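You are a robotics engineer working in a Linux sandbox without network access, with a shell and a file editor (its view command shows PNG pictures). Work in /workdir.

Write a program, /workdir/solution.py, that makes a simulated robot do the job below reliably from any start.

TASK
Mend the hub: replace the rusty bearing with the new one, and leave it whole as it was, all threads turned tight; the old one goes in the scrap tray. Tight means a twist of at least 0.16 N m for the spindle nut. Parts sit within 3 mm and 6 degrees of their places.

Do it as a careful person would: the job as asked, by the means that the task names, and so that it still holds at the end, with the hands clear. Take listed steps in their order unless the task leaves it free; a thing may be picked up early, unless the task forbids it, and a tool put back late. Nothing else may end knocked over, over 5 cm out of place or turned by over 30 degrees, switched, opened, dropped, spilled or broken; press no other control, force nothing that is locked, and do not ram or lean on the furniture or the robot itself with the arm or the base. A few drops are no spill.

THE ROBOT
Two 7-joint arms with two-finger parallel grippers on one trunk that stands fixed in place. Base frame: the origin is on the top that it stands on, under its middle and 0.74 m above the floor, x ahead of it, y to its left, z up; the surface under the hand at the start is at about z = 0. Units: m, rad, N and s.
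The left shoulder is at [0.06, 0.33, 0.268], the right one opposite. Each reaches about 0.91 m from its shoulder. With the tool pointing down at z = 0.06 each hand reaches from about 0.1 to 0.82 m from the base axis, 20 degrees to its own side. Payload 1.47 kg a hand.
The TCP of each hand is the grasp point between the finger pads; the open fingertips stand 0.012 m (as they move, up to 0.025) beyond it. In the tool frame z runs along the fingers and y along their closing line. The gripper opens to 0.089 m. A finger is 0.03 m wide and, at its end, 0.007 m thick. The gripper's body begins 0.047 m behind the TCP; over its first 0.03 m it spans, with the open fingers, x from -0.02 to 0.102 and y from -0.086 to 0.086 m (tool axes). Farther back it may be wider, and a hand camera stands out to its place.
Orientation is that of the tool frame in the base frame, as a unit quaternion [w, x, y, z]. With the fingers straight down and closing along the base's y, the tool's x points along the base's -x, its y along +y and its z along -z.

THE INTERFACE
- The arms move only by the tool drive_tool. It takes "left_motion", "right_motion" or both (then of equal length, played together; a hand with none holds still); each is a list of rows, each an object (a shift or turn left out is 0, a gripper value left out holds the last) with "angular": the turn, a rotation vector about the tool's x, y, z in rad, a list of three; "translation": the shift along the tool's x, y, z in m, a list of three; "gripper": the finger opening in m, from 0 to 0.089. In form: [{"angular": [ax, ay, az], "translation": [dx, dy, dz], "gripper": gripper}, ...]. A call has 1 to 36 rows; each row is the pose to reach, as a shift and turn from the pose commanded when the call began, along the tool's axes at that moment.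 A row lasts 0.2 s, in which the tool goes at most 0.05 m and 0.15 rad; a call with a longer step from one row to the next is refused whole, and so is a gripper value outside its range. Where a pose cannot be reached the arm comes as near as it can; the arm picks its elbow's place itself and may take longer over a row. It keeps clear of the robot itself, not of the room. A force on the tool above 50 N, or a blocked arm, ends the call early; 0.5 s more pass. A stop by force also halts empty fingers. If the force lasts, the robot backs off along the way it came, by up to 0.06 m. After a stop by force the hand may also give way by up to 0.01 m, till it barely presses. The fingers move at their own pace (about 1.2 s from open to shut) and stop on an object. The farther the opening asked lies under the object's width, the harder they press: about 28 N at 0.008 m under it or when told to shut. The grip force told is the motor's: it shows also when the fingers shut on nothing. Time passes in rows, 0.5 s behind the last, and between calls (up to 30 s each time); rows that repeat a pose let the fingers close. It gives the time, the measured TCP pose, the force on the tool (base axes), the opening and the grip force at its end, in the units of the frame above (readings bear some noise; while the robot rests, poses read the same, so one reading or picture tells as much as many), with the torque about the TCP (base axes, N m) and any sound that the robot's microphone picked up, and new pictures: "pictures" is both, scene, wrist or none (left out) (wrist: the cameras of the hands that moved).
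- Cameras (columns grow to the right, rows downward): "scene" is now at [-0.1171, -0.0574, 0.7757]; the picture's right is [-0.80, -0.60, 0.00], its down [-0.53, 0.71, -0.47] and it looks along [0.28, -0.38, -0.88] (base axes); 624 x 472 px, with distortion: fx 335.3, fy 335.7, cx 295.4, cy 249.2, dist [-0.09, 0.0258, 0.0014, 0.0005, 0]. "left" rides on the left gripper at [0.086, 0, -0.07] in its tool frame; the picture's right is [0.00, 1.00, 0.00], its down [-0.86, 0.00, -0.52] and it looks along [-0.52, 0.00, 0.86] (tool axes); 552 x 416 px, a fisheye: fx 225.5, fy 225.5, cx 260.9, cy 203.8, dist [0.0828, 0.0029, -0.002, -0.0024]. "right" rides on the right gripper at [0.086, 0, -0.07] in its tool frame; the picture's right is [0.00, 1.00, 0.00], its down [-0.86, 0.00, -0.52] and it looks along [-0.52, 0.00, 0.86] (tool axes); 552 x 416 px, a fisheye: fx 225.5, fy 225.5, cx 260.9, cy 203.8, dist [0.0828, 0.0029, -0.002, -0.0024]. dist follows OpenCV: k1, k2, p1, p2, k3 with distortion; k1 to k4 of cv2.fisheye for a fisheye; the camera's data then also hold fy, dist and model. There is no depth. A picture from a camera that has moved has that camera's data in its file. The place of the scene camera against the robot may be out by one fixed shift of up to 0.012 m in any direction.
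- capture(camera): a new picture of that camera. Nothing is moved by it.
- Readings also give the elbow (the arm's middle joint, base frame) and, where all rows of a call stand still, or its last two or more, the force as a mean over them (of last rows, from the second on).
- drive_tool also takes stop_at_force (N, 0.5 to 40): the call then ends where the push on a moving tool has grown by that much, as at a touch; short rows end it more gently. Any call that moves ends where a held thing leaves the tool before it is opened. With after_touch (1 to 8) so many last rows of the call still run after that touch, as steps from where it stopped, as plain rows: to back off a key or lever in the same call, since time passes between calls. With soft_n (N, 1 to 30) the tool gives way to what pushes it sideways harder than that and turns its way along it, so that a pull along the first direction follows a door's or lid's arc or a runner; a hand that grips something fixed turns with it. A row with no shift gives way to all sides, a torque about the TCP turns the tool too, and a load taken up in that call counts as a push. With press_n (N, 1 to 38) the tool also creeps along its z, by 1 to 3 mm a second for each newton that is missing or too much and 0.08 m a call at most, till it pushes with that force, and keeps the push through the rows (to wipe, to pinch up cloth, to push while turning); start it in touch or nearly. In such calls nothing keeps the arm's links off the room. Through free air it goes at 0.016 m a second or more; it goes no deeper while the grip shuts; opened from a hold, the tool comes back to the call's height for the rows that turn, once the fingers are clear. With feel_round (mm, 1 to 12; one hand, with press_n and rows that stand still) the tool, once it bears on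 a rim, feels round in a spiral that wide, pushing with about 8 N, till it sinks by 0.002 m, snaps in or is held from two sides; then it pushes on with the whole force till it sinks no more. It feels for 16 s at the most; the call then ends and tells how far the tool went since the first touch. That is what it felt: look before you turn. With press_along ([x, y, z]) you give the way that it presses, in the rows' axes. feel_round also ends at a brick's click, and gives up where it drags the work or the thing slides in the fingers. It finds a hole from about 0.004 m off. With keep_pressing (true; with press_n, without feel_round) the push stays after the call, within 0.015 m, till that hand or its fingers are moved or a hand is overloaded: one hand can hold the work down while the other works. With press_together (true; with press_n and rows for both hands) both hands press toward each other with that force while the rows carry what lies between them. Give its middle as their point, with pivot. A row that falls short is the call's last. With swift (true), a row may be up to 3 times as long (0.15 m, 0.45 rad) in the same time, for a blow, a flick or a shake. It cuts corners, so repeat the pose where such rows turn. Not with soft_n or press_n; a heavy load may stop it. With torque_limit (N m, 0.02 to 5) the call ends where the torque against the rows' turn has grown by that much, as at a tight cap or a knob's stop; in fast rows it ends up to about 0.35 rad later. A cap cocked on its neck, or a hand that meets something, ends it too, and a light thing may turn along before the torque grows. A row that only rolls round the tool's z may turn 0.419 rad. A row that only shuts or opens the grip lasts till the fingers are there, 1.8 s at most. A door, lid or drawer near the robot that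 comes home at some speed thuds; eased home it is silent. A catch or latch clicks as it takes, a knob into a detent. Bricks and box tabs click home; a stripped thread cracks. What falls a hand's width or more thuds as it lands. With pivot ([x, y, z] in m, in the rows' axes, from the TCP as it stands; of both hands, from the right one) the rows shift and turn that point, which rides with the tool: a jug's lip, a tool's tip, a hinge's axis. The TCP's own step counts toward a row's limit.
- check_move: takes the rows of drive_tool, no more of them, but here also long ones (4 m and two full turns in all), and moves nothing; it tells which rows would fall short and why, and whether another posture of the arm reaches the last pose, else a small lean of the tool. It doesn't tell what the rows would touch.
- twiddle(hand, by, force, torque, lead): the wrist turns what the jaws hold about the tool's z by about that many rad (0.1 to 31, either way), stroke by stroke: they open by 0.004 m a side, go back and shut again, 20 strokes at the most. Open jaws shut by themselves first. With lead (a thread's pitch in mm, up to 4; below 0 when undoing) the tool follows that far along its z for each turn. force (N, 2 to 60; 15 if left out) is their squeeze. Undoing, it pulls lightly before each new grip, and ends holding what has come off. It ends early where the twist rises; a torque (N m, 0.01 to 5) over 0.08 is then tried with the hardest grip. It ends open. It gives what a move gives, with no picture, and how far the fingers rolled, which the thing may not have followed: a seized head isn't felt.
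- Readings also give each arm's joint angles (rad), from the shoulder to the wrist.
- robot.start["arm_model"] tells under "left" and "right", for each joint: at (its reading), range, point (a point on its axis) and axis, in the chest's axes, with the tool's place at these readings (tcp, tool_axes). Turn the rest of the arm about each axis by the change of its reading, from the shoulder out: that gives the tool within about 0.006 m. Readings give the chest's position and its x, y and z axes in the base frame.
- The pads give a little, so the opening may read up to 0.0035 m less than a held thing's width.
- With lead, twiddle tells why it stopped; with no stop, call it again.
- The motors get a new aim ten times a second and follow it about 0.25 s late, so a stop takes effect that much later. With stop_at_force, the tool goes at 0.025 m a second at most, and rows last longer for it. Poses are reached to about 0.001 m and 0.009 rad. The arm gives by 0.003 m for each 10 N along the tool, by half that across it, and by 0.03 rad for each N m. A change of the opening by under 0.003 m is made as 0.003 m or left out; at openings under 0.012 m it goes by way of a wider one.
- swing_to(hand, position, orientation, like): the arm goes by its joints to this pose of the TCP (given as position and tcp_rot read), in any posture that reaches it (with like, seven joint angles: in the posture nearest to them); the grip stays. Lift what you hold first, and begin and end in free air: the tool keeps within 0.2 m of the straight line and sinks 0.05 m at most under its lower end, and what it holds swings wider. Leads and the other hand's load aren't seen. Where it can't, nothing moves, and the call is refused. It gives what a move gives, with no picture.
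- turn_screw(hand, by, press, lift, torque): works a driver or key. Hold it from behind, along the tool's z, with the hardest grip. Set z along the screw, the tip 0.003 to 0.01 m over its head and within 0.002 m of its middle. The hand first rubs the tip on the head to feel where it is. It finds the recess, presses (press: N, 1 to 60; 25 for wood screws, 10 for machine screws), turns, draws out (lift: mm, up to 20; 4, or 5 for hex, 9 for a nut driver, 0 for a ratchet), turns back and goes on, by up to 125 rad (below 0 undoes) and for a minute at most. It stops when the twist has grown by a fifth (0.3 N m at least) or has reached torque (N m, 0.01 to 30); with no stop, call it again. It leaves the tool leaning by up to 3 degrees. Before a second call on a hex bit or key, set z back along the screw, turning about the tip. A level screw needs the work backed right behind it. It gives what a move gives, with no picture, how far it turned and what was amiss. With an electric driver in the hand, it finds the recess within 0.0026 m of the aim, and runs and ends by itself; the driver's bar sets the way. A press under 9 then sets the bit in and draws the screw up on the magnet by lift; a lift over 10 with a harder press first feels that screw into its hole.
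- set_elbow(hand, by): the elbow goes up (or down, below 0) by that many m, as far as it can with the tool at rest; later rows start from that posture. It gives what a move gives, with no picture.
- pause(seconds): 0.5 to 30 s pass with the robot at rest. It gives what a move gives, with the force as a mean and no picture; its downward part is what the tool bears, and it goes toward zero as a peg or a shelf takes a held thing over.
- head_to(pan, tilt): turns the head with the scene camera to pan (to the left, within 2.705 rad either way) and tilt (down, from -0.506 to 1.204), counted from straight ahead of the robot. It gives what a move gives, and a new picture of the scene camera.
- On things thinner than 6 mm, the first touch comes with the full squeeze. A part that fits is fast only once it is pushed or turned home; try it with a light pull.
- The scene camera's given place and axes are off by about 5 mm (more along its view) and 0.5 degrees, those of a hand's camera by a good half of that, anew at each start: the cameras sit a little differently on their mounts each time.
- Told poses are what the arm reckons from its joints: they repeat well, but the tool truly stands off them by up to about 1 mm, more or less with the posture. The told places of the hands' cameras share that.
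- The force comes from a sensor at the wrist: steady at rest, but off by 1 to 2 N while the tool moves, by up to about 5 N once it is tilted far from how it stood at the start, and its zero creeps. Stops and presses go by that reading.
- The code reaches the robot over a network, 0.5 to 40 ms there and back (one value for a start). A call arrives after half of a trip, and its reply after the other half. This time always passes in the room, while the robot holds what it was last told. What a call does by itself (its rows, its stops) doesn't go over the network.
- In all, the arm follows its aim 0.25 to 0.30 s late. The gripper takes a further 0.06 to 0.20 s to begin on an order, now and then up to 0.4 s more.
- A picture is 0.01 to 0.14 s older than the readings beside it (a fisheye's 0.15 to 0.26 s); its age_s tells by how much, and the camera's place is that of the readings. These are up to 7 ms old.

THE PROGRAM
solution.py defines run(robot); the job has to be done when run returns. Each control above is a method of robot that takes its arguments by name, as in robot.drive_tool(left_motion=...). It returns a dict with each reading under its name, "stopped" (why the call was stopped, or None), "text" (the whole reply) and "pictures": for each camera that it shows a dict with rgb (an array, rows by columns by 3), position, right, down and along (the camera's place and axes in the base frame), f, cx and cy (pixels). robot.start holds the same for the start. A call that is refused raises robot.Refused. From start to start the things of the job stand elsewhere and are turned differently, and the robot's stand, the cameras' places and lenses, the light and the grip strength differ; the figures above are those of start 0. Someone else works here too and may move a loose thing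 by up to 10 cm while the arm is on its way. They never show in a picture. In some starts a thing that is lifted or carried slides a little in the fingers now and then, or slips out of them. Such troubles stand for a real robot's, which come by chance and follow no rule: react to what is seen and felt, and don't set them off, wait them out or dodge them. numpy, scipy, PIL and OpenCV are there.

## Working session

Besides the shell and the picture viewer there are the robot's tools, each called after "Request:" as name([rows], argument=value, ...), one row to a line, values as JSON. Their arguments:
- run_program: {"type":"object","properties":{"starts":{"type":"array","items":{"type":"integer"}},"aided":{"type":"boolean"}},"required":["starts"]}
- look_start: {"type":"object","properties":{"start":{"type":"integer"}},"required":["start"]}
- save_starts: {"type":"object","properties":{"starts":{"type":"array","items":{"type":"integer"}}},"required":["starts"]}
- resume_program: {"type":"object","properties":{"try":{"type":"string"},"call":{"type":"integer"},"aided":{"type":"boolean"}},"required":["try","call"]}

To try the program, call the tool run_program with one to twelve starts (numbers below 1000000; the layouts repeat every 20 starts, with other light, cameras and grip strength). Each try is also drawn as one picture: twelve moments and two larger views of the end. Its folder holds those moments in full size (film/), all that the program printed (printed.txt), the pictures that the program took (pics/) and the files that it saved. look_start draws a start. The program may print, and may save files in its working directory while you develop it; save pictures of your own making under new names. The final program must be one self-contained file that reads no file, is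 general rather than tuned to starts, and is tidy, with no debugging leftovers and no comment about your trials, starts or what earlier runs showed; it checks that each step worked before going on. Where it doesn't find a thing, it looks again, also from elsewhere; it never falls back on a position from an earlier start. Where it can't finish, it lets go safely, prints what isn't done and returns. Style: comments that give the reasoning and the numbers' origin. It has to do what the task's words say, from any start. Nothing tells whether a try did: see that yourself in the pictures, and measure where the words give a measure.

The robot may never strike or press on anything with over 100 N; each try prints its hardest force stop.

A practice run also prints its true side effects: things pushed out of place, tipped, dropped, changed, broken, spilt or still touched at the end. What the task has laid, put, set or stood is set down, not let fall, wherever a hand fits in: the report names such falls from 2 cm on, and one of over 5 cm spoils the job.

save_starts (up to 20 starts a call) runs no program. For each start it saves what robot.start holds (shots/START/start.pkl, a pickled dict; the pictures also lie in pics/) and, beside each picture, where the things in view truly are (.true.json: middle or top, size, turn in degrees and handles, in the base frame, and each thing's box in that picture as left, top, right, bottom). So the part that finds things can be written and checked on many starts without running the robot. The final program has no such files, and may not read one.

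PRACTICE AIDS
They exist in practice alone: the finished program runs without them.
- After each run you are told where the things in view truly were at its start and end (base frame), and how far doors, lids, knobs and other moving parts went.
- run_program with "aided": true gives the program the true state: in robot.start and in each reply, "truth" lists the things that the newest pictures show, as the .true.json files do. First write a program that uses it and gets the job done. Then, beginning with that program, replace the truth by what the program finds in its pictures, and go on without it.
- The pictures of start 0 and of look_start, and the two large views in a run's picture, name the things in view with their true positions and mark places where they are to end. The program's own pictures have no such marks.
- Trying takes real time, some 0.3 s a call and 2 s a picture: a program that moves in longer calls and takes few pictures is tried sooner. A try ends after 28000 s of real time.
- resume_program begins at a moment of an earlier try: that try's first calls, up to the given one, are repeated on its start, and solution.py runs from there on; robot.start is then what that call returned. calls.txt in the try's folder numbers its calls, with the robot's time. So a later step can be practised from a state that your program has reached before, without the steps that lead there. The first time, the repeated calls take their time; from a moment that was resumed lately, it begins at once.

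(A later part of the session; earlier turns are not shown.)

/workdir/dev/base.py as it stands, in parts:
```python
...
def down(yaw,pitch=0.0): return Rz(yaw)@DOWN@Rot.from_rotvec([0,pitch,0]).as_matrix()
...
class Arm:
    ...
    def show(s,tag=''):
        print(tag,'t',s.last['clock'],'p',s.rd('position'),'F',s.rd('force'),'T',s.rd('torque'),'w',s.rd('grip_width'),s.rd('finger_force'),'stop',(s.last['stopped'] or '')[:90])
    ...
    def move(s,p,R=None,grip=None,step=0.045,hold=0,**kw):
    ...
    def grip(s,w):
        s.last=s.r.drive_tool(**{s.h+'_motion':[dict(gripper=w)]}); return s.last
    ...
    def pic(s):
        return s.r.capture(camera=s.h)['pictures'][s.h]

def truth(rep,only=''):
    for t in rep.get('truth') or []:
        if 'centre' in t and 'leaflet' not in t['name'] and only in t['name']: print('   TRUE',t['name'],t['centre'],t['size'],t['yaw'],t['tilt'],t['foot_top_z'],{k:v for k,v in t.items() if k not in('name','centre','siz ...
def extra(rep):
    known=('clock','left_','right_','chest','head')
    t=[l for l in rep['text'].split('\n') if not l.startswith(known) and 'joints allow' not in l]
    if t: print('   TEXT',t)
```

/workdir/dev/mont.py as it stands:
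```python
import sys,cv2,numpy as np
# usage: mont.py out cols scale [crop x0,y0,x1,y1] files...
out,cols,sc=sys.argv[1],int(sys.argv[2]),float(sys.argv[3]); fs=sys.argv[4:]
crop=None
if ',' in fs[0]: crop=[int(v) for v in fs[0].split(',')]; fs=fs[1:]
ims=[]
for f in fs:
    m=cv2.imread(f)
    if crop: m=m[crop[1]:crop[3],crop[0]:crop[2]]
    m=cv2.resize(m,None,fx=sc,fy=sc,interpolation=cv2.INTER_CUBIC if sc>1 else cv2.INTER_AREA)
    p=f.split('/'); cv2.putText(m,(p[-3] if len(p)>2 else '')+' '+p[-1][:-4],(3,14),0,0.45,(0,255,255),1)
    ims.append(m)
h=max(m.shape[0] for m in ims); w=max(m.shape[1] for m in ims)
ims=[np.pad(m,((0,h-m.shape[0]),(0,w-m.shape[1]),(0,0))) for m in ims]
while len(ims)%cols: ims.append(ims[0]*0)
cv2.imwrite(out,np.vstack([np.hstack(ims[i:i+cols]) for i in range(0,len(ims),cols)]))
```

```bash
cd /workdir; cut -c1-170 runs/004_start0/printed.txt | head -22; ls runs/004_start0/pics/*.png; tail -5 runs/004_start0/calls.txt; python3 dev/mont.py pics/m.png 4 2 150,120,380,340 $(ls runs/004_start0/pics/*_left.png | tail -n 14)
```

```text
tip 0.089 0.0120 t 43.0 p [ 0.2795 -0.0013  0.0124] F [-0.3 -0.1  0.5] T [ 0.04 -0.02  0.01] w 0.0888 0.0 stop stopped in row 25 (left hand): the force on the tool change
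tip 0.070 0.0184 t 48.7 p [0.2799 0.0006 0.0188] F [0.2 0.  0.4] T [ 0.03  0.   -0.01] w 0.0699 0.1 stop stopped in row 19 (left hand): the force on the tool changed by a
tip 0.055 0.0218 t 53.5 p [ 0.2797 -0.0004  0.0225] F [0.2 0.  0.1] T [ 0.01  0.04 -0.01] w 0.0552 0.0 stop stopped in row 15 (left hand): the force on the tool changed b
tip 0.043 0.0235 t 58.0 p [2.799e-01 1.000e-04 2.390e-02] F [-0.3  0.   0.3] T [ 0.03 -0.04  0.  ] w 0.0433 0.0 stop stopped in row 13 (left hand): the force on the tool 
tip 0.032 0.0245 t 62.4 p [ 2.799e-01 -2.000e-04  2.490e-02] F [0.1 0.  0.2] T [0.02 0.03 0.  ] w 0.0319 0.0 stop stopped in row 13 (left hand): the force on the tool cha
retainer t 67.9 p [ 0.222  -0.1546  0.1295] F [-2.  -1.6  0. ] T [0.   0.02 0.  ] w 0.0428 22.3 stop 
 t 68.9 p [ 0.2221 -0.1545  0.1295] F [-2.  -5.9 -5.9] T [-0.03  0.    0.03] w 0.0428 27.9 stop 
 t 69.9 p [ 0.2232 -0.1539  0.1359] F [-0.7 -0.3  0.1] T [-0.03  0.   -0.01] w 0.0428 27.8 stop 
   TEXT ['heard: pop']
 t 70.8 p [ 0.2229 -0.1539  0.1387] F [-0.4 -0.1 -0.4] T [ 0.02 -0.05 -0.02] w 0.0428 27.3 stop 
 t 71.8 p [ 0.2231 -0.1541  0.1414] F [ 0.3  0.  -0.3] T [ 0.01  0.05 -0.01] w 0.0428 27.6 stop 
 t 72.8 p [ 0.2228 -0.1542  0.1448] F [-0.1  0.1 -0.1] T [ 0.01 -0.02 -0.01] w 0.0428 28.0 stop 
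   TRUE spindle nut [0.222, -0.155, 0.108] [0.032, 0.037, 0.014] -90.0 0 [0.101, 0.115] {}
   TRUE blue nut retainer [0.223, -0.154, 0.162] [0.043, 0.043, 0.013] -90.0 0 [0.156, 0.169] {}
 t 77.8 p [0.2806 0.0602 0.0251] F [-0.1 -0.1  0.4] T [ 0.03 -0.01 -0.01] w 0.0428 27.9 stop stopped in row 1 (left hand): the force on the tool changed by as much as was
   TEXT ["stopped in row 1 (left hand): the force on the tool changed by as much as was asked; the commanded pose now lies on the row's line, as far along as the tool got
nut t 88.0 p [ 0.2223 -0.1552  0.1282] F [-1.   0.6  0.3] T [-0.04  0.01 -0.01] w 0.0367 28.2 stop 
 t 89.6 p [ 0.2223 -0.1551  0.1283] F [-0.3  0.8  3. ] T [ 0.02  0.   -0.18] w 0.0367 27.7 stop 
   TRUE spindle nut [0.222, -0.155, 0.108] [0.032, 0.037, 0.014] -73.0 0 [0.101, 0.115] {}
   TRUE blue nut retainer [0.281, 0.06, 0.007] [0.043, 0.043, 0.013] -90.0 0 [0.0, 0.013] {}
 t 91.2 p [ 0.2223 -0.1551  0.1284] F [0.2 1.2 2.9] T [ 0.03  0.07 -0.03] w 0.0367 28.1 stop 
   TRUE spindle nut [0.222, -0.155, 0.108] [0.032, 0.037, 0.014] -56.0 0 [0.101, 0.115] {}
runs/004_start0/pics/057_left.png
runs/004_start0/pics/065_left.png
runs/004_start0/pics/072_left.png
runs/004_start0/pics/076_left.png
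runs/004_start0/pics/079_left.png
runs/004_start0/pics/082_left.png
runs/004_start0/pics/084_left.png
runs/004_start0/pics/087_left.png
runs/004_start0/pics/090_left.png
runs/004_start0/pics/093_left.png
runs/004_start0/pics/096_left.png
runs/004_start0/pics/099_left.png
runs/004_start0/pics/101_left.png
77 193.6 s capture
78 232.1 s twiddle
79 232.1 s capture
80 241.0 s twiddle
81 241.0 s capture
```

View /workdir/pics/m.png

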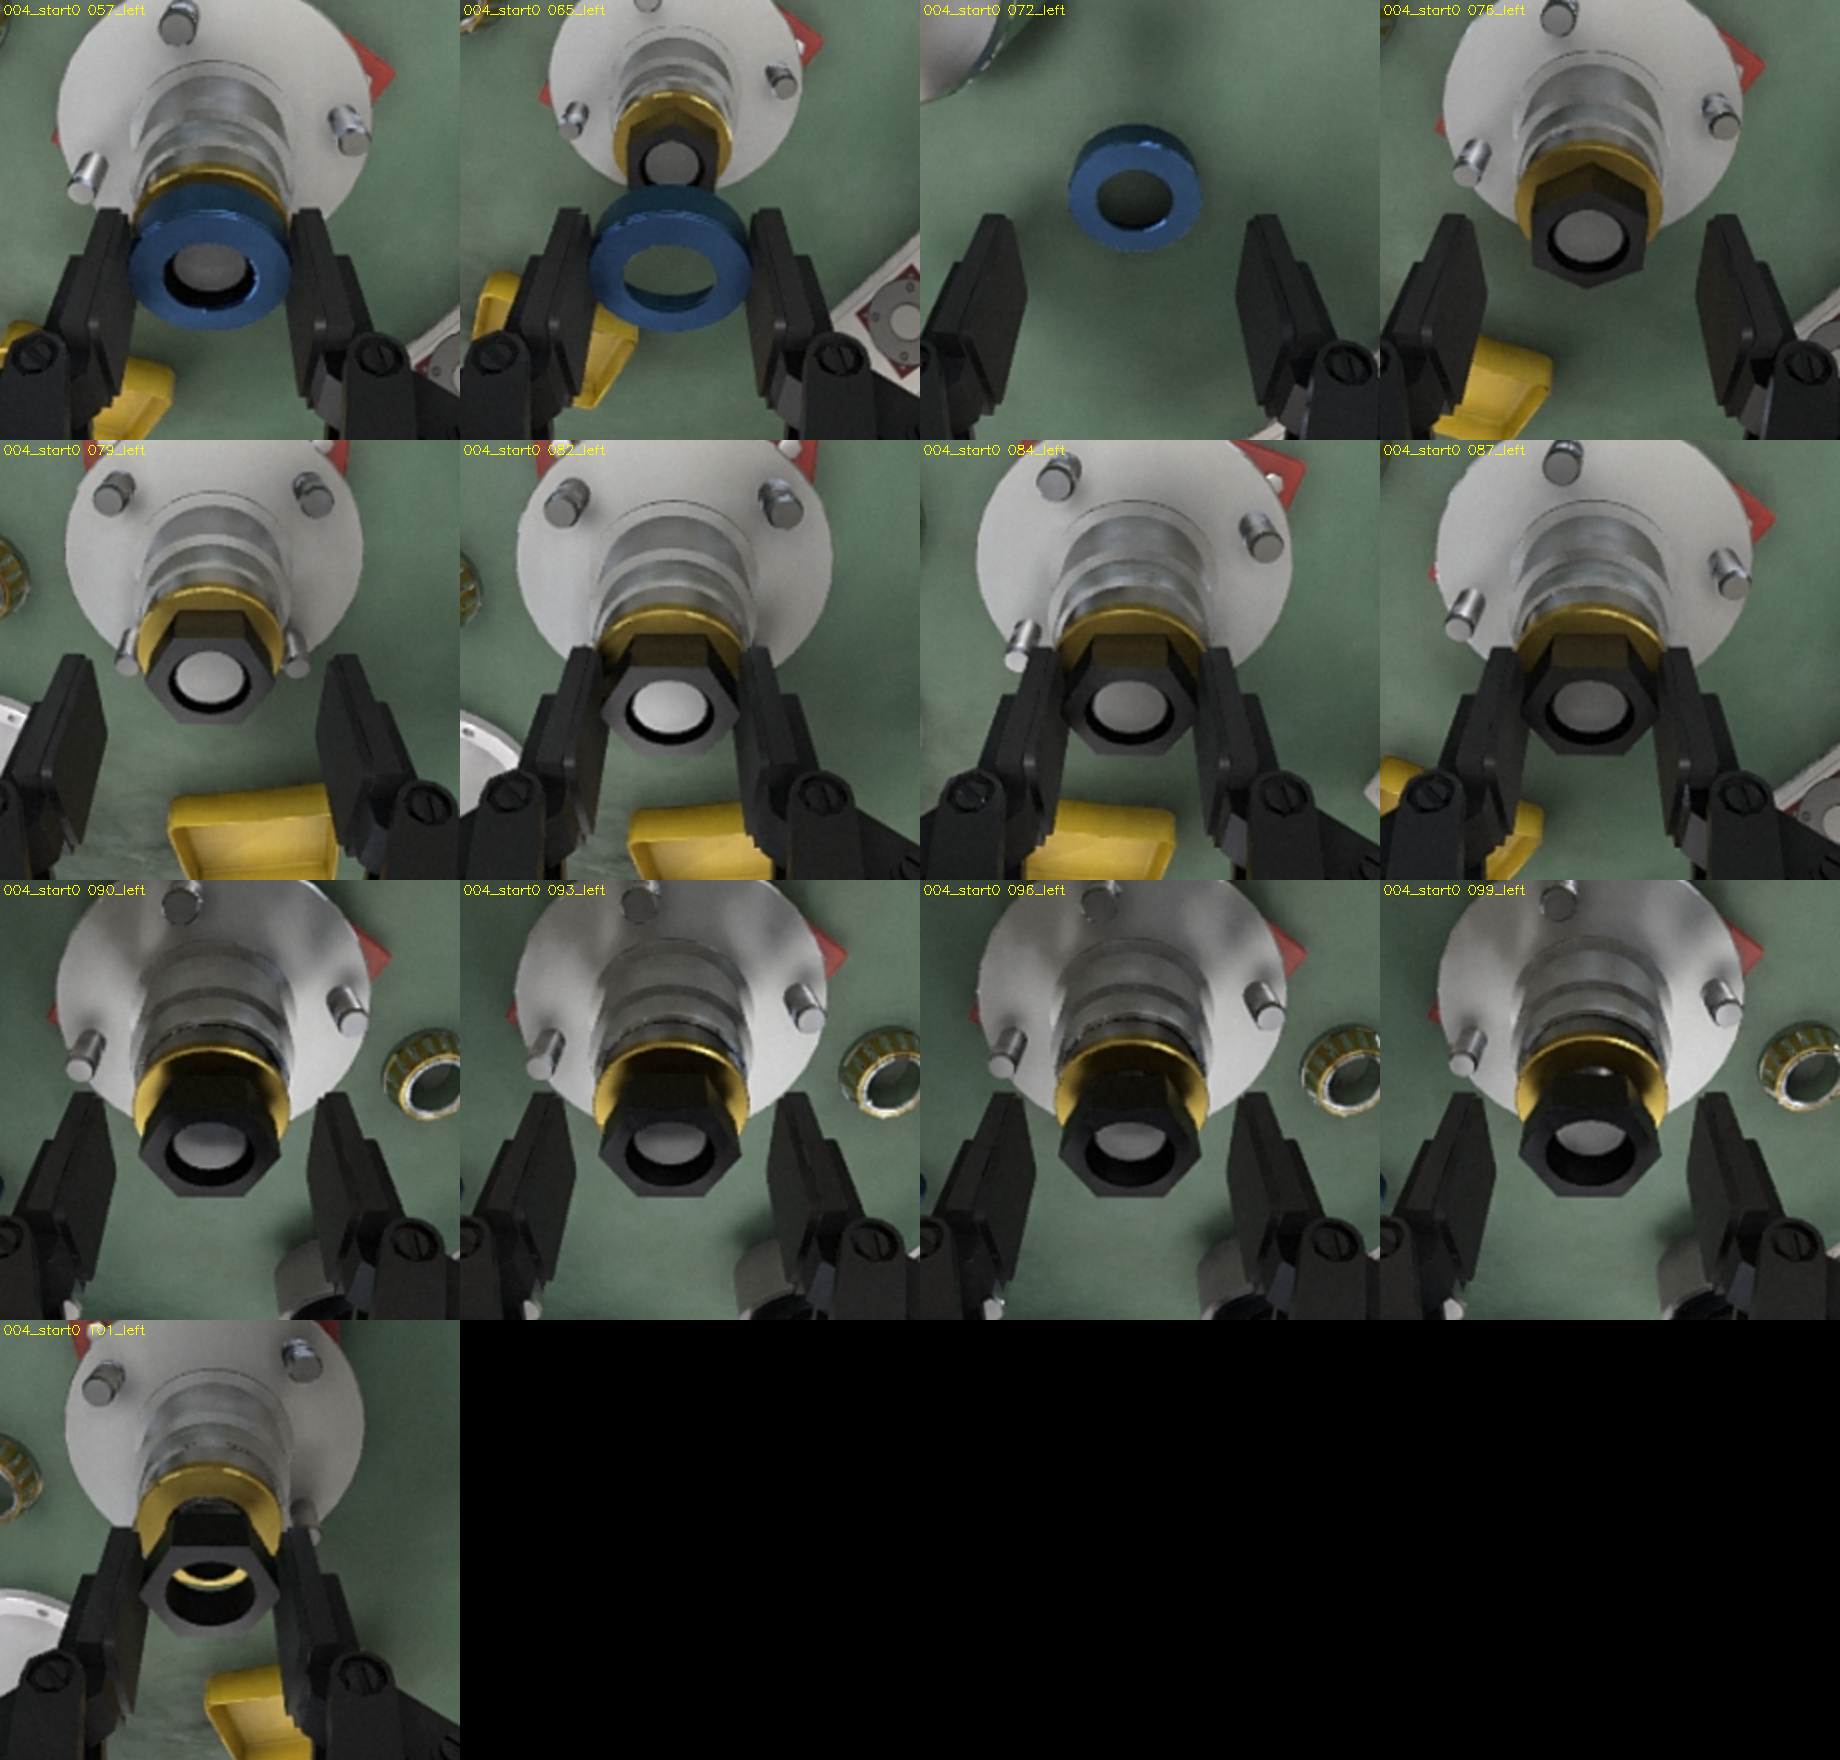

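```bash
cd /workdir; cat >> dev/base.py <<'E'
def tip(w): return 0.0124+np.sqrt(0.055**2-(0.035465-(0.089-w)/2)**2)-0.042039
E
cat > dev/e4.py <<'E'
def run(robot):
    L=Arm(robot,'left')
    H=np.array([0.222,-0.155,0])
    R=down(-1.0)
    def put(P,z,w,name):
        P=np.array(list(P)+[0])
        L.move(H+[0,0,0.24],R);L.move(P+[0,0,0.24]); L.move(P+[0,0,z+0.008]); L.move(P+[0,0,z-0.01],step=0.001,stop_at_force=3); L.show('put '+name)
        L.grip(w); L.move(P+[0,0,z+0.04]); truth(robot.capture(camera='left'),name); L.move(P+[0,0,0.24]); L.move(H+[0,0,0.24])
    def take(zt,w,name,op=0.014,n=5):
        z=zt+tip(w)
        L.move(H+[0,0,max(z+0.03,0.14)],grip=w+op); truth(robot.capture(camera='left'),name)
        L.move(H+[0,0,z],stop_at_force=5); L.show('down'); L.grip(w-0.009); L.show(name); L.pic()
        for k in range(1,n+1):
            L.move(H+[0,0,z+0.003*k],hold=1); L.show(); extra(L.last)
    L.move(L.p+[0,0,0.04])
    put((0.28,-0.01),0.026,0.055,'nut')
    take(0.094,0.046,'washer',n=2); L.move(H+[0,0,0.18],step=0.01); L.pic()
    put((0.21,0.02),0.024,0.06,'washer')
    take(0.0875,0.043,'outer'); L.move(H+[0,0,0.18],step=0.01); L.pic()
    put((0.30,0.13),0.038,0.06,'outer')
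    take(0.060,0.056,'hub'); L.move(H+[0,0,0.21],step=0.01); L.show(); truth(robot.capture(camera='left'))
    put((0.30,0.27),0.062,0.075,'hub')
    L.move(H+[0,0,0.15],grip=0.089); truth(robot.capture(camera='left'))
    L.move(H+[0,0,0.11]+0.03*R[:,0],down(-1.0,-0.0)); L.pic()
    L.move(H+[0,0,0.15],R)
E
cat dev/base.py dev/e4.py > solution.py
```

```text
(no output)
```

Request:
resume_program(try="004_start0", call=81, aided=true)

```text
start 0: the program ran to its end; ended at 330 s after 75 calls; force stops 0; side effects: none; picture: runs/005_start0/film.png
truly, at the start (base frame, m): new bearing middle [0.094, -0.178, 0.01], turned -148.0 degrees; alloy hub body middle [0.222, -0.155, 0.053], turned -90.0 degrees; grease cap middle [0.222, -0.155, 0.102], turned -90.0 degrees; scrap tray top [0.258, -0.426, 0.004], turned -82.0 degrees; trailer hub leaflet middle [0.538, -0.085, 0.133], turned -88.0 degrees; scrap tray middle [0.258, -0.426, 0.015], turned -82.0 degrees
truly, at the end (base frame, m): new bearing middle [0.094, -0.178, 0.01], turned -148.0 degrees; copper spacer sleeve middle [0.222, -0.155, 0.059], turned -90.0 degrees; alloy hub body middle [0.3, 0.269, 0.033], turned -90.0 degrees; small outer bearing middle [0.3, 0.129, 0.011], turned -90.0 degrees; thick spindle washer middle [0.21, 0.02, 0.003], turned -90.0 degrees; spindle nut middle [0.279, -0.009, 0.007], turned 122.0 degrees; blue nut retainer middle [0.281, 0.06, 0.007], turned -90.0 degrees; grease cap middle [0.199, 0.1, 0.028], turned -90.0 degrees; rusty bearing middle [0.222, -0.155, 0.034], turned -90.0 degrees; scrap tray top [0.258, -0.426, 0.004], turned -82.0 degrees; scrap tray middle [0.258, -0.426, 0.015], turned -82.0 degrees; trailer hub leaflet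 middle [0.538, -0.085, 0.133], turned -88.0 degrees
1 stop 
 t 306.8 p [ 0.2216 -0.1544  0.0831] F [ 0.1  0.1 -6.2] T [0.   0.02 0.  ] w 0.0561 24.6 stop 
 t 307.8 p [ 0.2218 -0.1545  0.0866] F [ 0.   0.1 -6.2] T [-0.02  0.03 -0.01] w 0.0561 24.8 stop 
 t 308.8 p [ 0.222  -0.1546  0.0915] F [ 0.1 -0.1 -6.4] T [ 0.01  0.03 -0.01] w 0.0561 24.8 stop 
 t 309.7 p [ 0.2218 -0.1549  0.0943] F [ 0.3 -0.1 -6.2] T [ 0.03  0.06 -0.01] w 0.0561 25.1 stop 
 t 310.7 p [ 0.2218 -0.1547  0.0978] F [ 0.1  0.2 -6.2] T [-0.04  0.03 -0.02] w 0.0561 24.9 stop 
 t 313.7 p [ 0.2219 -0.1545  0.2107] F [-0.1  0.  -6.5] T [0.01 0.   0.  ] w 0.0561 24.6 stop 
   TRUE new bearing [0.094, -0.178, 0.01] [0.053, 0.053, 0.02] -148.0 0 [0.0, 0.02] {}
   TRUE alloy hub body [0.222, -0.155, 0.181] [0.128, 0.128, 0.066] -90.0 0 [0.148, 0.214] {}
   TRUE small outer bearing [0.3, 0.129, 0.011] [0.043, 0.043, 0.022] -90.0 0 [0.0, 0.022] {}
   TRUE thick spindle washer [0.21, 0.02, 0.003] [0.046, 0.046, 0.005] -90.0 0 [0.0, 0.005] {}
   TRUE spindle nut [0.279, -0.009, 0.007] [0.032, 0.037, 0.014] 122.0 0 [0.0, 0.014] {}
   TRUE blue nut retainer [0.281, 0.06, 0.007] [0.043, 0.043, 0.013] -90.0 0 [0.0, 0.013] {}
   TRUE grease cap [0.199, 0.1, 0.028] [0.056, 0.056, 0.056] -90.0 0 [0.0, 0.057] {}
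   TRUE scrap tray [0.258, -0.426, 0.015] [0.13, 0.13, 0.03] -82.0 0 [0.0, 0.03] {}
put hub t 320.8 p [0.2998 0.2702 0.0629] F [ 0.1  0.2 -6.2] T [-0.03  0.04  0.  ] w 0.0561 24.9 stop stopped in row 10 (left hand): the force on the tool changed by as much as was asked; the 
   TRUE alloy hub body [0.3, 0.269, 0.033] [0.128, 0.128, 0.066] -90.0 0 [0.0, 0.066] {}
   TRUE new bearing [0.094, -0.178, 0.01] [0.053, 0.053, 0.02] -148.0 0 [0.0, 0.02] {}
   TRUE copper spacer sleeve [0.222, -0.155, 0.059] [0.038, 0.038, 0.029] -90.0 0 [0.044, 0.073] {}
   TRUE alloy hub body [0.3, 0.269, 0.033] [0.128, 0.128, 0.066] -90.0 0 [0.0, 0.066] {}
   TRUE small outer bearing [0.3, 0.129, 0.011] [0.043, 0.043, 0.022] -90.0 0 [0.0, 0.022] {}
   TRUE thick spindle washer [0.21, 0.02, 0.003] [0.046, 0.046, 0.005] -90.0 0 [0.0, 0.005] {}
   TRUE spindle nut [0.279, -0.009, 0.007] [0.032, 0.037, 0.014] 122.0 0 [0.0, 0.014] {}
   TRUE blue nut retainer [0.281, 0.06, 0.007] [0.043, 0.043, 0.013] -90.0 0 [0.0, 0.013] {}
   TRUE grease cap [0.199, 0.1, 0.028] [0.056, 0.056, 0.056] -90.0 0 [0.0, 0.057] {}
   TRUE rusty bearing [0.222, -0.155, 0.034] [0.053, 0.053, 0.02] -90.0 0 [0.024, 0.044] {}
   TRUE scrap tray [0.258, -0.426, 0.015] [0.13, 0.13, 0.03] -82.0 0 [0.0, 0.03] {}
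```

```bash
cd /workdir; cut -c1-150 runs/005_start0/printed.txt | head -50; python3 dev/mont.py pics/m.png 5 1.5 140,60,390,340 $(ls runs/005_start0/pics/*_left.png)
```

```text
put nut t 249.2 p [ 0.28   -0.0105  0.0275] F [-0.3  0.2  0.3] T [-0.03  0.    0.01] w 0.0367 27.8 stop stopped in row 9 (left hand): the force on the
   TRUE spindle nut [0.279, -0.009, 0.007] [0.032, 0.037, 0.014] 122.0 0 [0.0, 0.014] {}
   TRUE blue nut retainer [0.281, 0.06, 0.007] [0.043, 0.043, 0.013] -90.0 0 [0.0, 0.013] {}
   TRUE thick spindle washer [0.222, -0.155, 0.098] [0.046, 0.046, 0.005] -90.0 0 [0.096, 0.101] {}
down t 258.5 p [ 0.2213 -0.1538  0.1178] F [ 0.4  0.1 -0.3] T [-0.01  0.06  0.  ] w 0.0601 0.1 stop 
washer t 260.2 p [ 0.2213 -0.1537  0.1178] F [0.2 0.  0.1] T [0.   0.03 0.  ] w 0.0456 27.6 stop 
 t 261.2 p [ 0.2217 -0.1543  0.1206] F [ 0.2  0.1 -0.7] T [ 0.    0.04 -0.01] w 0.0456 27.5 stop 
 t 262.2 p [ 0.2217 -0.1544  0.1237] F [ 0.1  0.2 -0.8] T [-0.02  0.02  0.  ] w 0.0456 27.2 stop 
put washer t 271.3 p [0.2096 0.0209 0.0237] F [ 0.2 -0.2  0.2] T [ 0.01 -0.01 -0.01] w 0.0456 27.5 stop stopped in row 11 (left hand): the force on th
   TRUE thick spindle washer [0.21, 0.02, 0.003] [0.046, 0.046, 0.005] -90.0 0 [0.0, 0.005] {}
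   TRUE small outer bearing [0.222, -0.155, 0.085] [0.043, 0.043, 0.022] -90.0 0 [0.074, 0.096] {}
down t 279.2 p [ 0.2221 -0.1545  0.1122] F [ 0.1 -0.1  0.1] T [0.03 0.01 0.  ] w 0.0565 0.1 stop 
outer t 280.6 p [ 0.222  -0.1545  0.1122] F [-0.4  0.  -0.1] T [0.01 0.04 0.03] w 0.0424 23.3 stop 
 t 281.6 p [ 0.222  -0.1545  0.1122] F [ 1.6 -2.7 -6.4] T [-0.08  0.01  0.  ] w 0.0424 22.8 stop 
 t 282.5 p [ 0.2218 -0.1542  0.1125] F [  3.2  -4.7 -12. ] T [-0.1  -0.01 -0.01] w 0.0424 23.4 stop 
 t 283.5 p [ 0.2217 -0.1542  0.1145] F [  3.1  -5.6 -13.1] T [-0.08 -0.04  0.01] w 0.0424 22.5 stop 
 t 284.5 p [ 0.2216 -0.1541  0.1179] F [  2.1  -4.  -12.7] T [-0.07 -0.04 -0.01] w 0.042 23.4 stop 
 t 285.4 p [ 0.2217 -0.1542  0.1205] F [  2.5  -3.7 -12.5] T [-0.05 -0.02 -0.01] w 0.042 22.9 stop 
put outer t 295.0 p [0.2998 0.13   0.0394] F [ 0.  -0.1  0.2] T [ 0.03  0.03 -0.01] w 0.042 23.0 stop stopped in row 10 (left hand): the force on the 
   TRUE small outer bearing [0.3, 0.129, 0.011] [0.043, 0.043, 0.022] -90.0 0 [0.0, 0.022] {}
   TRUE alloy hub body [0.222, -0.155, 0.053] [0.128, 0.128, 0.066] -90.0 0 [0.02, 0.086] {}
down t 304.5 p [ 0.222  -0.1546  0.0824] F [ 0.3  0.2 -0.3] T [-0.03  0.07 -0.01] w 0.0695 0.0 stop 
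hub t 305.8 p [ 0.222  -0.1546  0.0824] F [-0.3  0.2 -0.2] T [-0.04 -0.03 -0.05] w 0.0561 25.1 stop 
 t 306.8 p [ 0.2216 -0.1544  0.0831] F [ 0.1  0.1 -6.2] T [0.   0.02 0.  ] w 0.0561 24.6 stop 
 t 307.8 p [ 0.2218 -0.1545  0.0866] F [ 0.   0.1 -6.2] T [-0.02  0.03 -0.01] w 0.0561 24.8 stop 
 t 308.8 p [ 0.222  -0.1546  0.0915] F [ 0.1 -0.1 -6.4] T [ 0.01  0.03 -0.01] w 0.0561 24.8 stop 
 t 309.7 p [ 0.2218 -0.1549  0.0943] F [ 0.3 -0.1 -6.2] T [ 0.03  0.06 -0.01] w 0.0561 25.1 stop 
 t 310.7 p [ 0.2218 -0.1547  0.0978] F [ 0.1  0.2 -6.2] T [-0.04  0.03 -0.02] w 0.0561 24.9 stop 
 t 313.7 p [ 0.2219 -0.1545  0.2107] F [-0.1  0.  -6.5] T [0.01 0.   0.  ] w 0.0561 24.6 stop 
   TRUE new bearing [0.094, -0.178, 0.01] [0.053, 0.053, 0.02] -148.0 0 [0.0, 0.02] {}
   TRUE alloy hub body [0.222, -0.155, 0.181] [0.128, 0.128, 0.066] -90.0 0 [0.148, 0.214] {}
   TRUE small outer bearing [0.3, 0.129, 0.011] [0.043, 0.043, 0.022] -90.0 0 [0.0, 0.022] {}
   TRUE thick spindle washer [0.21, 0.02, 0.003] [0.046, 0.046, 0.005] -90.0 0 [0.0, 0.005] {}
   TRUE spindle nut [0.279, -0.009, 0.007] [0.032, 0.037, 0.014] 122.0 0 [0.0, 0.014] {}
   TRUE blue nut retainer [0.281, 0.06, 0.007] [0.043, 0.043, 0.013] -90.0 0 [0.0, 0.013] {}
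   TRUE grease cap [0.199, 0.1, 0.028] [0.056, 0.056, 0.056] -90.0 0 [0.0, 0.057] {}
   TRUE scrap tray [0.258, -0.426, 0.015] [0.13, 0.13, 0.03] -82.0 0 [0.0, 0.03] {}
put hub t 320.8 p [0.2998 0.2702 0.0629] F [ 0.1  0.2 -6.2] T [-0.03  0.04  0.  ] w 0.0561 24.9 stop stopped in row 10 (left hand): the force on the t
   TRUE alloy hub body [0.3, 0.269, 0.033] [0.128, 0.128, 0.066] -90.0 0 [0.0, 0.066] {}
   TRUE new bearing [0.094, -0.178, 0.01] [0.053, 0.053, 0.02] -148.0 0 [0.0, 0.02] {}
   TRUE copper spacer sleeve [0.222, -0.155, 0.059] [0.038, 0.038, 0.029] -90.0 0 [0.044, 0.073] {}
   TRUE alloy hub body [0.3, 0.269, 0.033] [0.128, 0.128, 0.066] -90.0 0 [0.0, 0.066] {}
   TRUE small outer bearing [0.3, 0.129, 0.011] [0.043, 0.043, 0.022] -90.0 0 [0.0, 0.022] {}
   TRUE thick spindle washer [0.21, 0.02, 0.003] [0.046, 0.046, 0.005] -90.0 0 [0.0, 0.005] {}
   TRUE spindle nut [0.279, -0.009, 0.007] [0.032, 0.037, 0.014] 122.0 0 [0.0, 0.014] {}
   TRUE blue nut retainer [0.281, 0.06, 0.007] [0.043, 0.043, 0.013] -90.0 0 [0.0, 0.013] {}
   TRUE grease cap [0.199, 0.1, 0.028] [0.056, 0.056, 0.056] -90.0 0 [0.0, 0.057] {}
   TRUE rusty bearing [0.222, -0.155, 0.034] [0.053, 0.053, 0.02] -90.0 0 [0.024, 0.044] {}
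   TRUE scrap tray [0.258, -0.426, 0.015] [0.13, 0.13, 0.03] -82.0 0 [0.0, 0.03] {}
```

View /workdir/pics/m.png

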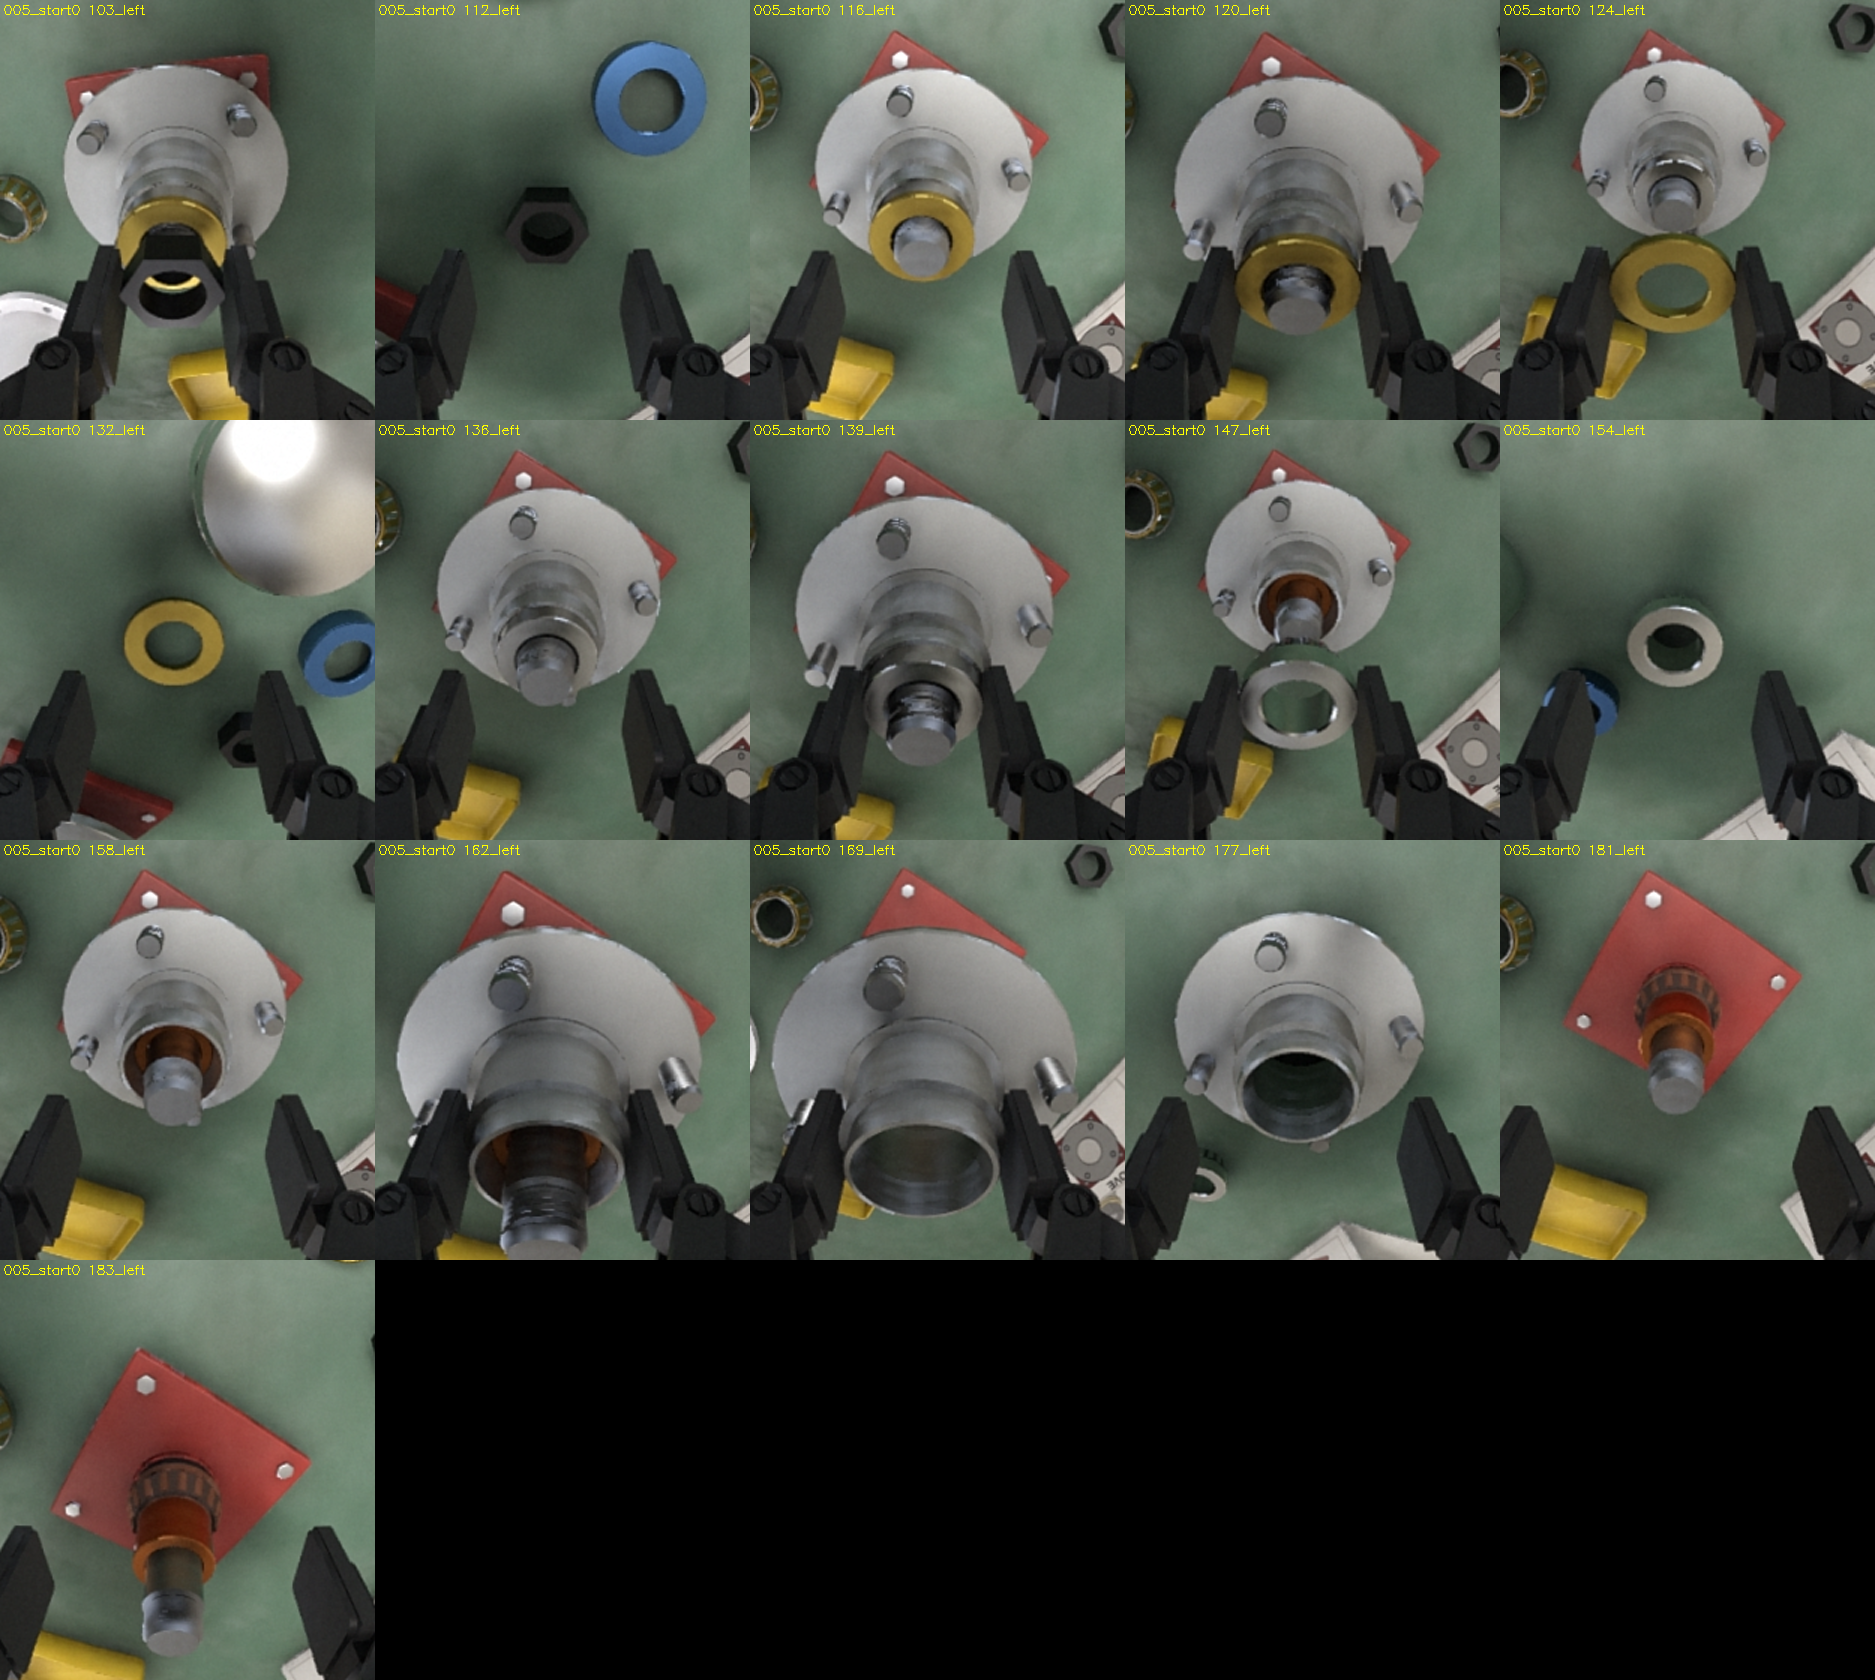

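```bash
cd /workdir; tail -1 runs/005_start0/calls.txt; cat > dev/e5.py <<'E'
def run(robot):
    L=Arm(robot,'left')
    H=np.array([0.222,-0.155,0])
    R=down(-1.0)
    def put(P,z,w,name):
        P=np.array(list(P)+[0])
        L.move(H+[0,0,0.2],R);L.move(P+[0,0,0.2]); L.move(P+[0,0,z+0.008]); L.move(P+[0,0,z-0.01],step=0.001,stop_at_force=3); L.show('put '+name)
        L.grip(w); L.move(P+[0,0,z+0.04]); truth(robot.capture(camera='left'),name); L.move(P+[0,0,0.2]); L.move(H+[0,0,0.2])
    L.move(H+[0,0,0.13],grip=0.032,hold=5); L.grip(0.0); L.move(H+[0,0,0.15]); L.move(H+[0,0,0.13],step=0.001,stop_at_force=3); L.show('spindle top (tips shut)')
    L.move(H+[0,0,0.15]); L.grip(0.07)
    L.move(H+[0,0,0.08]); L.move(H+[0,0,0.055],step=0.001,stop_at_force=3); L.show('palm'); L.pic()
    z=0.058+tip(0.038)
    L.move(H+[0,0,z]); L.grip(0.029); L.show('spacer'); L.pic()
    for k in range(1,4):
        L.move(H+[0,0,z+0.003*k],hold=1); L.show(); extra(L.last)
    L.move(H+[0,0,0.17],step=0.01); L.pic()
    put((0.35,-0.2),0.038,0.06,'spacer')
    L.move(H+[0,0,0.15],grip=0.089)
    # leaning: the hand leans to its camera side
    for th in (0.6,0.9):
        Rt=down(-1.0,-th); print(Rt)
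        G=H+[0,0,0.05]
        L.move(G+0.05*R[:,0]+[0,0,0.09],Rt); L.show(); L.pic()
        L.move(G+0.05*R[:,0]+[0,0,0.03],Rt,stop_at_force=3); L.show(); L.pic()
        L.move(G+0.05*R[:,0]+[0,0,0.09],Rt)
    L.move(H+[0,0,0.15],R)
E
cat dev/base.py dev/e5.py > solution.py
```

```text
156 329.9 s drive_tool
```

Request:
resume_program(try="005_start0", call=156, aided=true)

```text
start 0: the program ran to its end; ended at 378 s after 38 calls; force stops 1, the hardest at 72 N; side effects: none; picture: runs/006_start0/film.png
truly, at the start (base frame, m): new bearing middle [0.094, -0.178, 0.01], turned -148.0 degrees; alloy hub body middle [0.222, -0.155, 0.053], turned -90.0 degrees; grease cap middle [0.222, -0.155, 0.102], turned -90.0 degrees; scrap tray top [0.258, -0.426, 0.004], turned -82.0 degrees; trailer hub leaflet middle [0.538, -0.085, 0.133], turned -88.0 degrees; scrap tray middle [0.258, -0.426, 0.015], turned -82.0 degrees
truly, at the end (base frame, m): new bearing middle [0.094, -0.178, 0.01], turned -148.0 degrees; copper spacer sleeve middle [0.349, -0.2, 0.015], turned -90.0 degrees; alloy hub body middle [0.3, 0.269, 0.033], turned -90.0 degrees; small outer bearing middle [0.3, 0.129, 0.011], turned -90.0 degrees; thick spindle washer middle [0.21, 0.02, 0.003], turned -90.0 degrees; spindle nut middle [0.279, -0.009, 0.007], turned 122.0 degrees; blue nut retainer middle [0.281, 0.06, 0.007], turned -90.0 degrees; grease cap middle [0.199, 0.1, 0.028], turned -90.0 degrees; rusty bearing middle [0.222, -0.155, 0.034], turned -90.0 degrees; scrap tray top [0.258, -0.426, 0.004], turned -82.0 degrees; scrap tray middle [0.258, -0.426, 0.015], turned -82.0 degrees; trailer hub leaflet middle [0.538, -0.085, 0.133], turned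 -88.0 degrees
_force: [13.4, -19.1, -42.4]
left_torque: [-0.37, -0.11, 0.07]
left_grip_width: 0.0221
left_finger_force: 27.6
left_joint angles: [2.398, 0.796, -1.375, 1.958, 0.86, 1.166, 2.815]
left_elbow: [-0.065, 0.1459, 0.466]
right_position: [0.3814, -0.5004, 0.3697]
right_tcp_rot: [0.0, -0.001, 1.0, -0.001]
right_force: [0.0, 0.2, 0.1]
right_torque: [-0.03, 0.0, 0.0]
right_grip_width: 0.0888
right_finger_force: 0.0
right_joint angles: [-1.065, -0.428, 0.44, 2.002, 0.176, 1.531, 2.473]
right_elbow: [0.0417, -0.251, 0.5539]
left joints allow a turn about the tool's z of: [6.283, -0.175]
chest position: [-0.0, -0.0001, 0.268]
chest axes: [[1.0, 0.0, -0.0003], [0.0, 1.0, 0.0003], [0.0003, -0.0003, 1.0]]
head pan, tilt: [-0.929, 1.08]
spindle top (tips shut) t 334.6 p [ 0.2217 -0.1548  0.1302] F [ 13.2 -19.  -42.4] T [-0.38 -0.12  0.09] w 0.0221 27.9 stop 
palm t 341.9 p [ 0.2225 -0.1559  0.0655] F [-0.2  0.2  0.2] T [-0.01  0.03  0.  ] w 0.0699 0.0 stop stopped in row 15 (left hand): the force on the tool changed by as much as was asked; the 
spacer t 344.9 p [ 0.2217 -0.155   0.0823] F [ 0.3 -0.1 -0.3] T [ 0.01  0.05 -0.02] w 0.0367 27.9 stop 
 t 345.9 p [ 0.2216 -0.1547  0.0849] F [ 0.1 -0.2 -2. ] T [ 0.03  0.02 -0.01] w 0.0367 27.6 stop 
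   TEXT ['stops so far: 1, the hardest at 72 N']
 t 346.8 p [ 0.2216 -0.1549  0.0884] F [-0.1 -0.2 -1.7] T [ 0.04  0.01 -0.01] w 0.0367 28.2 stop 
   TEXT ['stops so far: 1, the hardest at 72 N']
 t 347.8 p [ 0.2217 -0.1549  0.092 ] F [ 0.1 -0.1 -1.6] T [ 0.01  0.02 -0.02] w 0.0367 27.8 stop 
   TEXT ['stops so far: 1, the hardest at 72 N']
put spacer t 357.4 p [ 0.3493 -0.1999  0.0383] F [ 0.3 -0.5  0.1] T [ 0.02 -0.02 -0.01] w 0.0367 27.5 stop stopped in row 12 (left hand): the force on the tool changed by as much as was asked; the 
   TRUE copper spacer sleeve [0.349, -0.2, 0.015] [0.038, 0.038, 0.029] -90.0 0 [0.0, 0.029] {}
[[-0.44593074  0.84147098  0.30507763]
 [ 0.69449597  0.54030231 -0.47513026]
 [-0.56464247  0.         -0.82533561]]
 t 365.5 p [ 0.1961 -0.1116  0.1391] F [ 0.2  0.  -0.1] T [-0.01  0.03 -0.02] w 0.0884 0.2 stop 
 t 368.4 p [ 0.1951 -0.1124  0.0785] F [0.5 0.2 0.2] T [ 0.    0.1  -0.04] w 0.0884 0.1 stop 
[[-0.3358573   0.84147098  0.42323334]
 [ 0.52306675  0.54030231 -0.65914687]
 [-0.78332691  0.         -0.62160997]]
 t 370.6 p [ 0.1952 -0.1126  0.1392] F [1.  0.1 0.3] T [ 0.03  0.14 -0.11] w 0.0884 0.1 stop 
 t 373.2 p [ 0.1962 -0.112   0.0894] F [0.8 0.5 0.4] T [ 0.    0.13 -0.12] w 0.0884 0.1 stop
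```

```bash
cd /workdir; python3 dev/mont.py pics/m.png 3 1.2 $(ls runs/006_start0/pics/*_left.png | tail -8)
```

```text
(no output)
```

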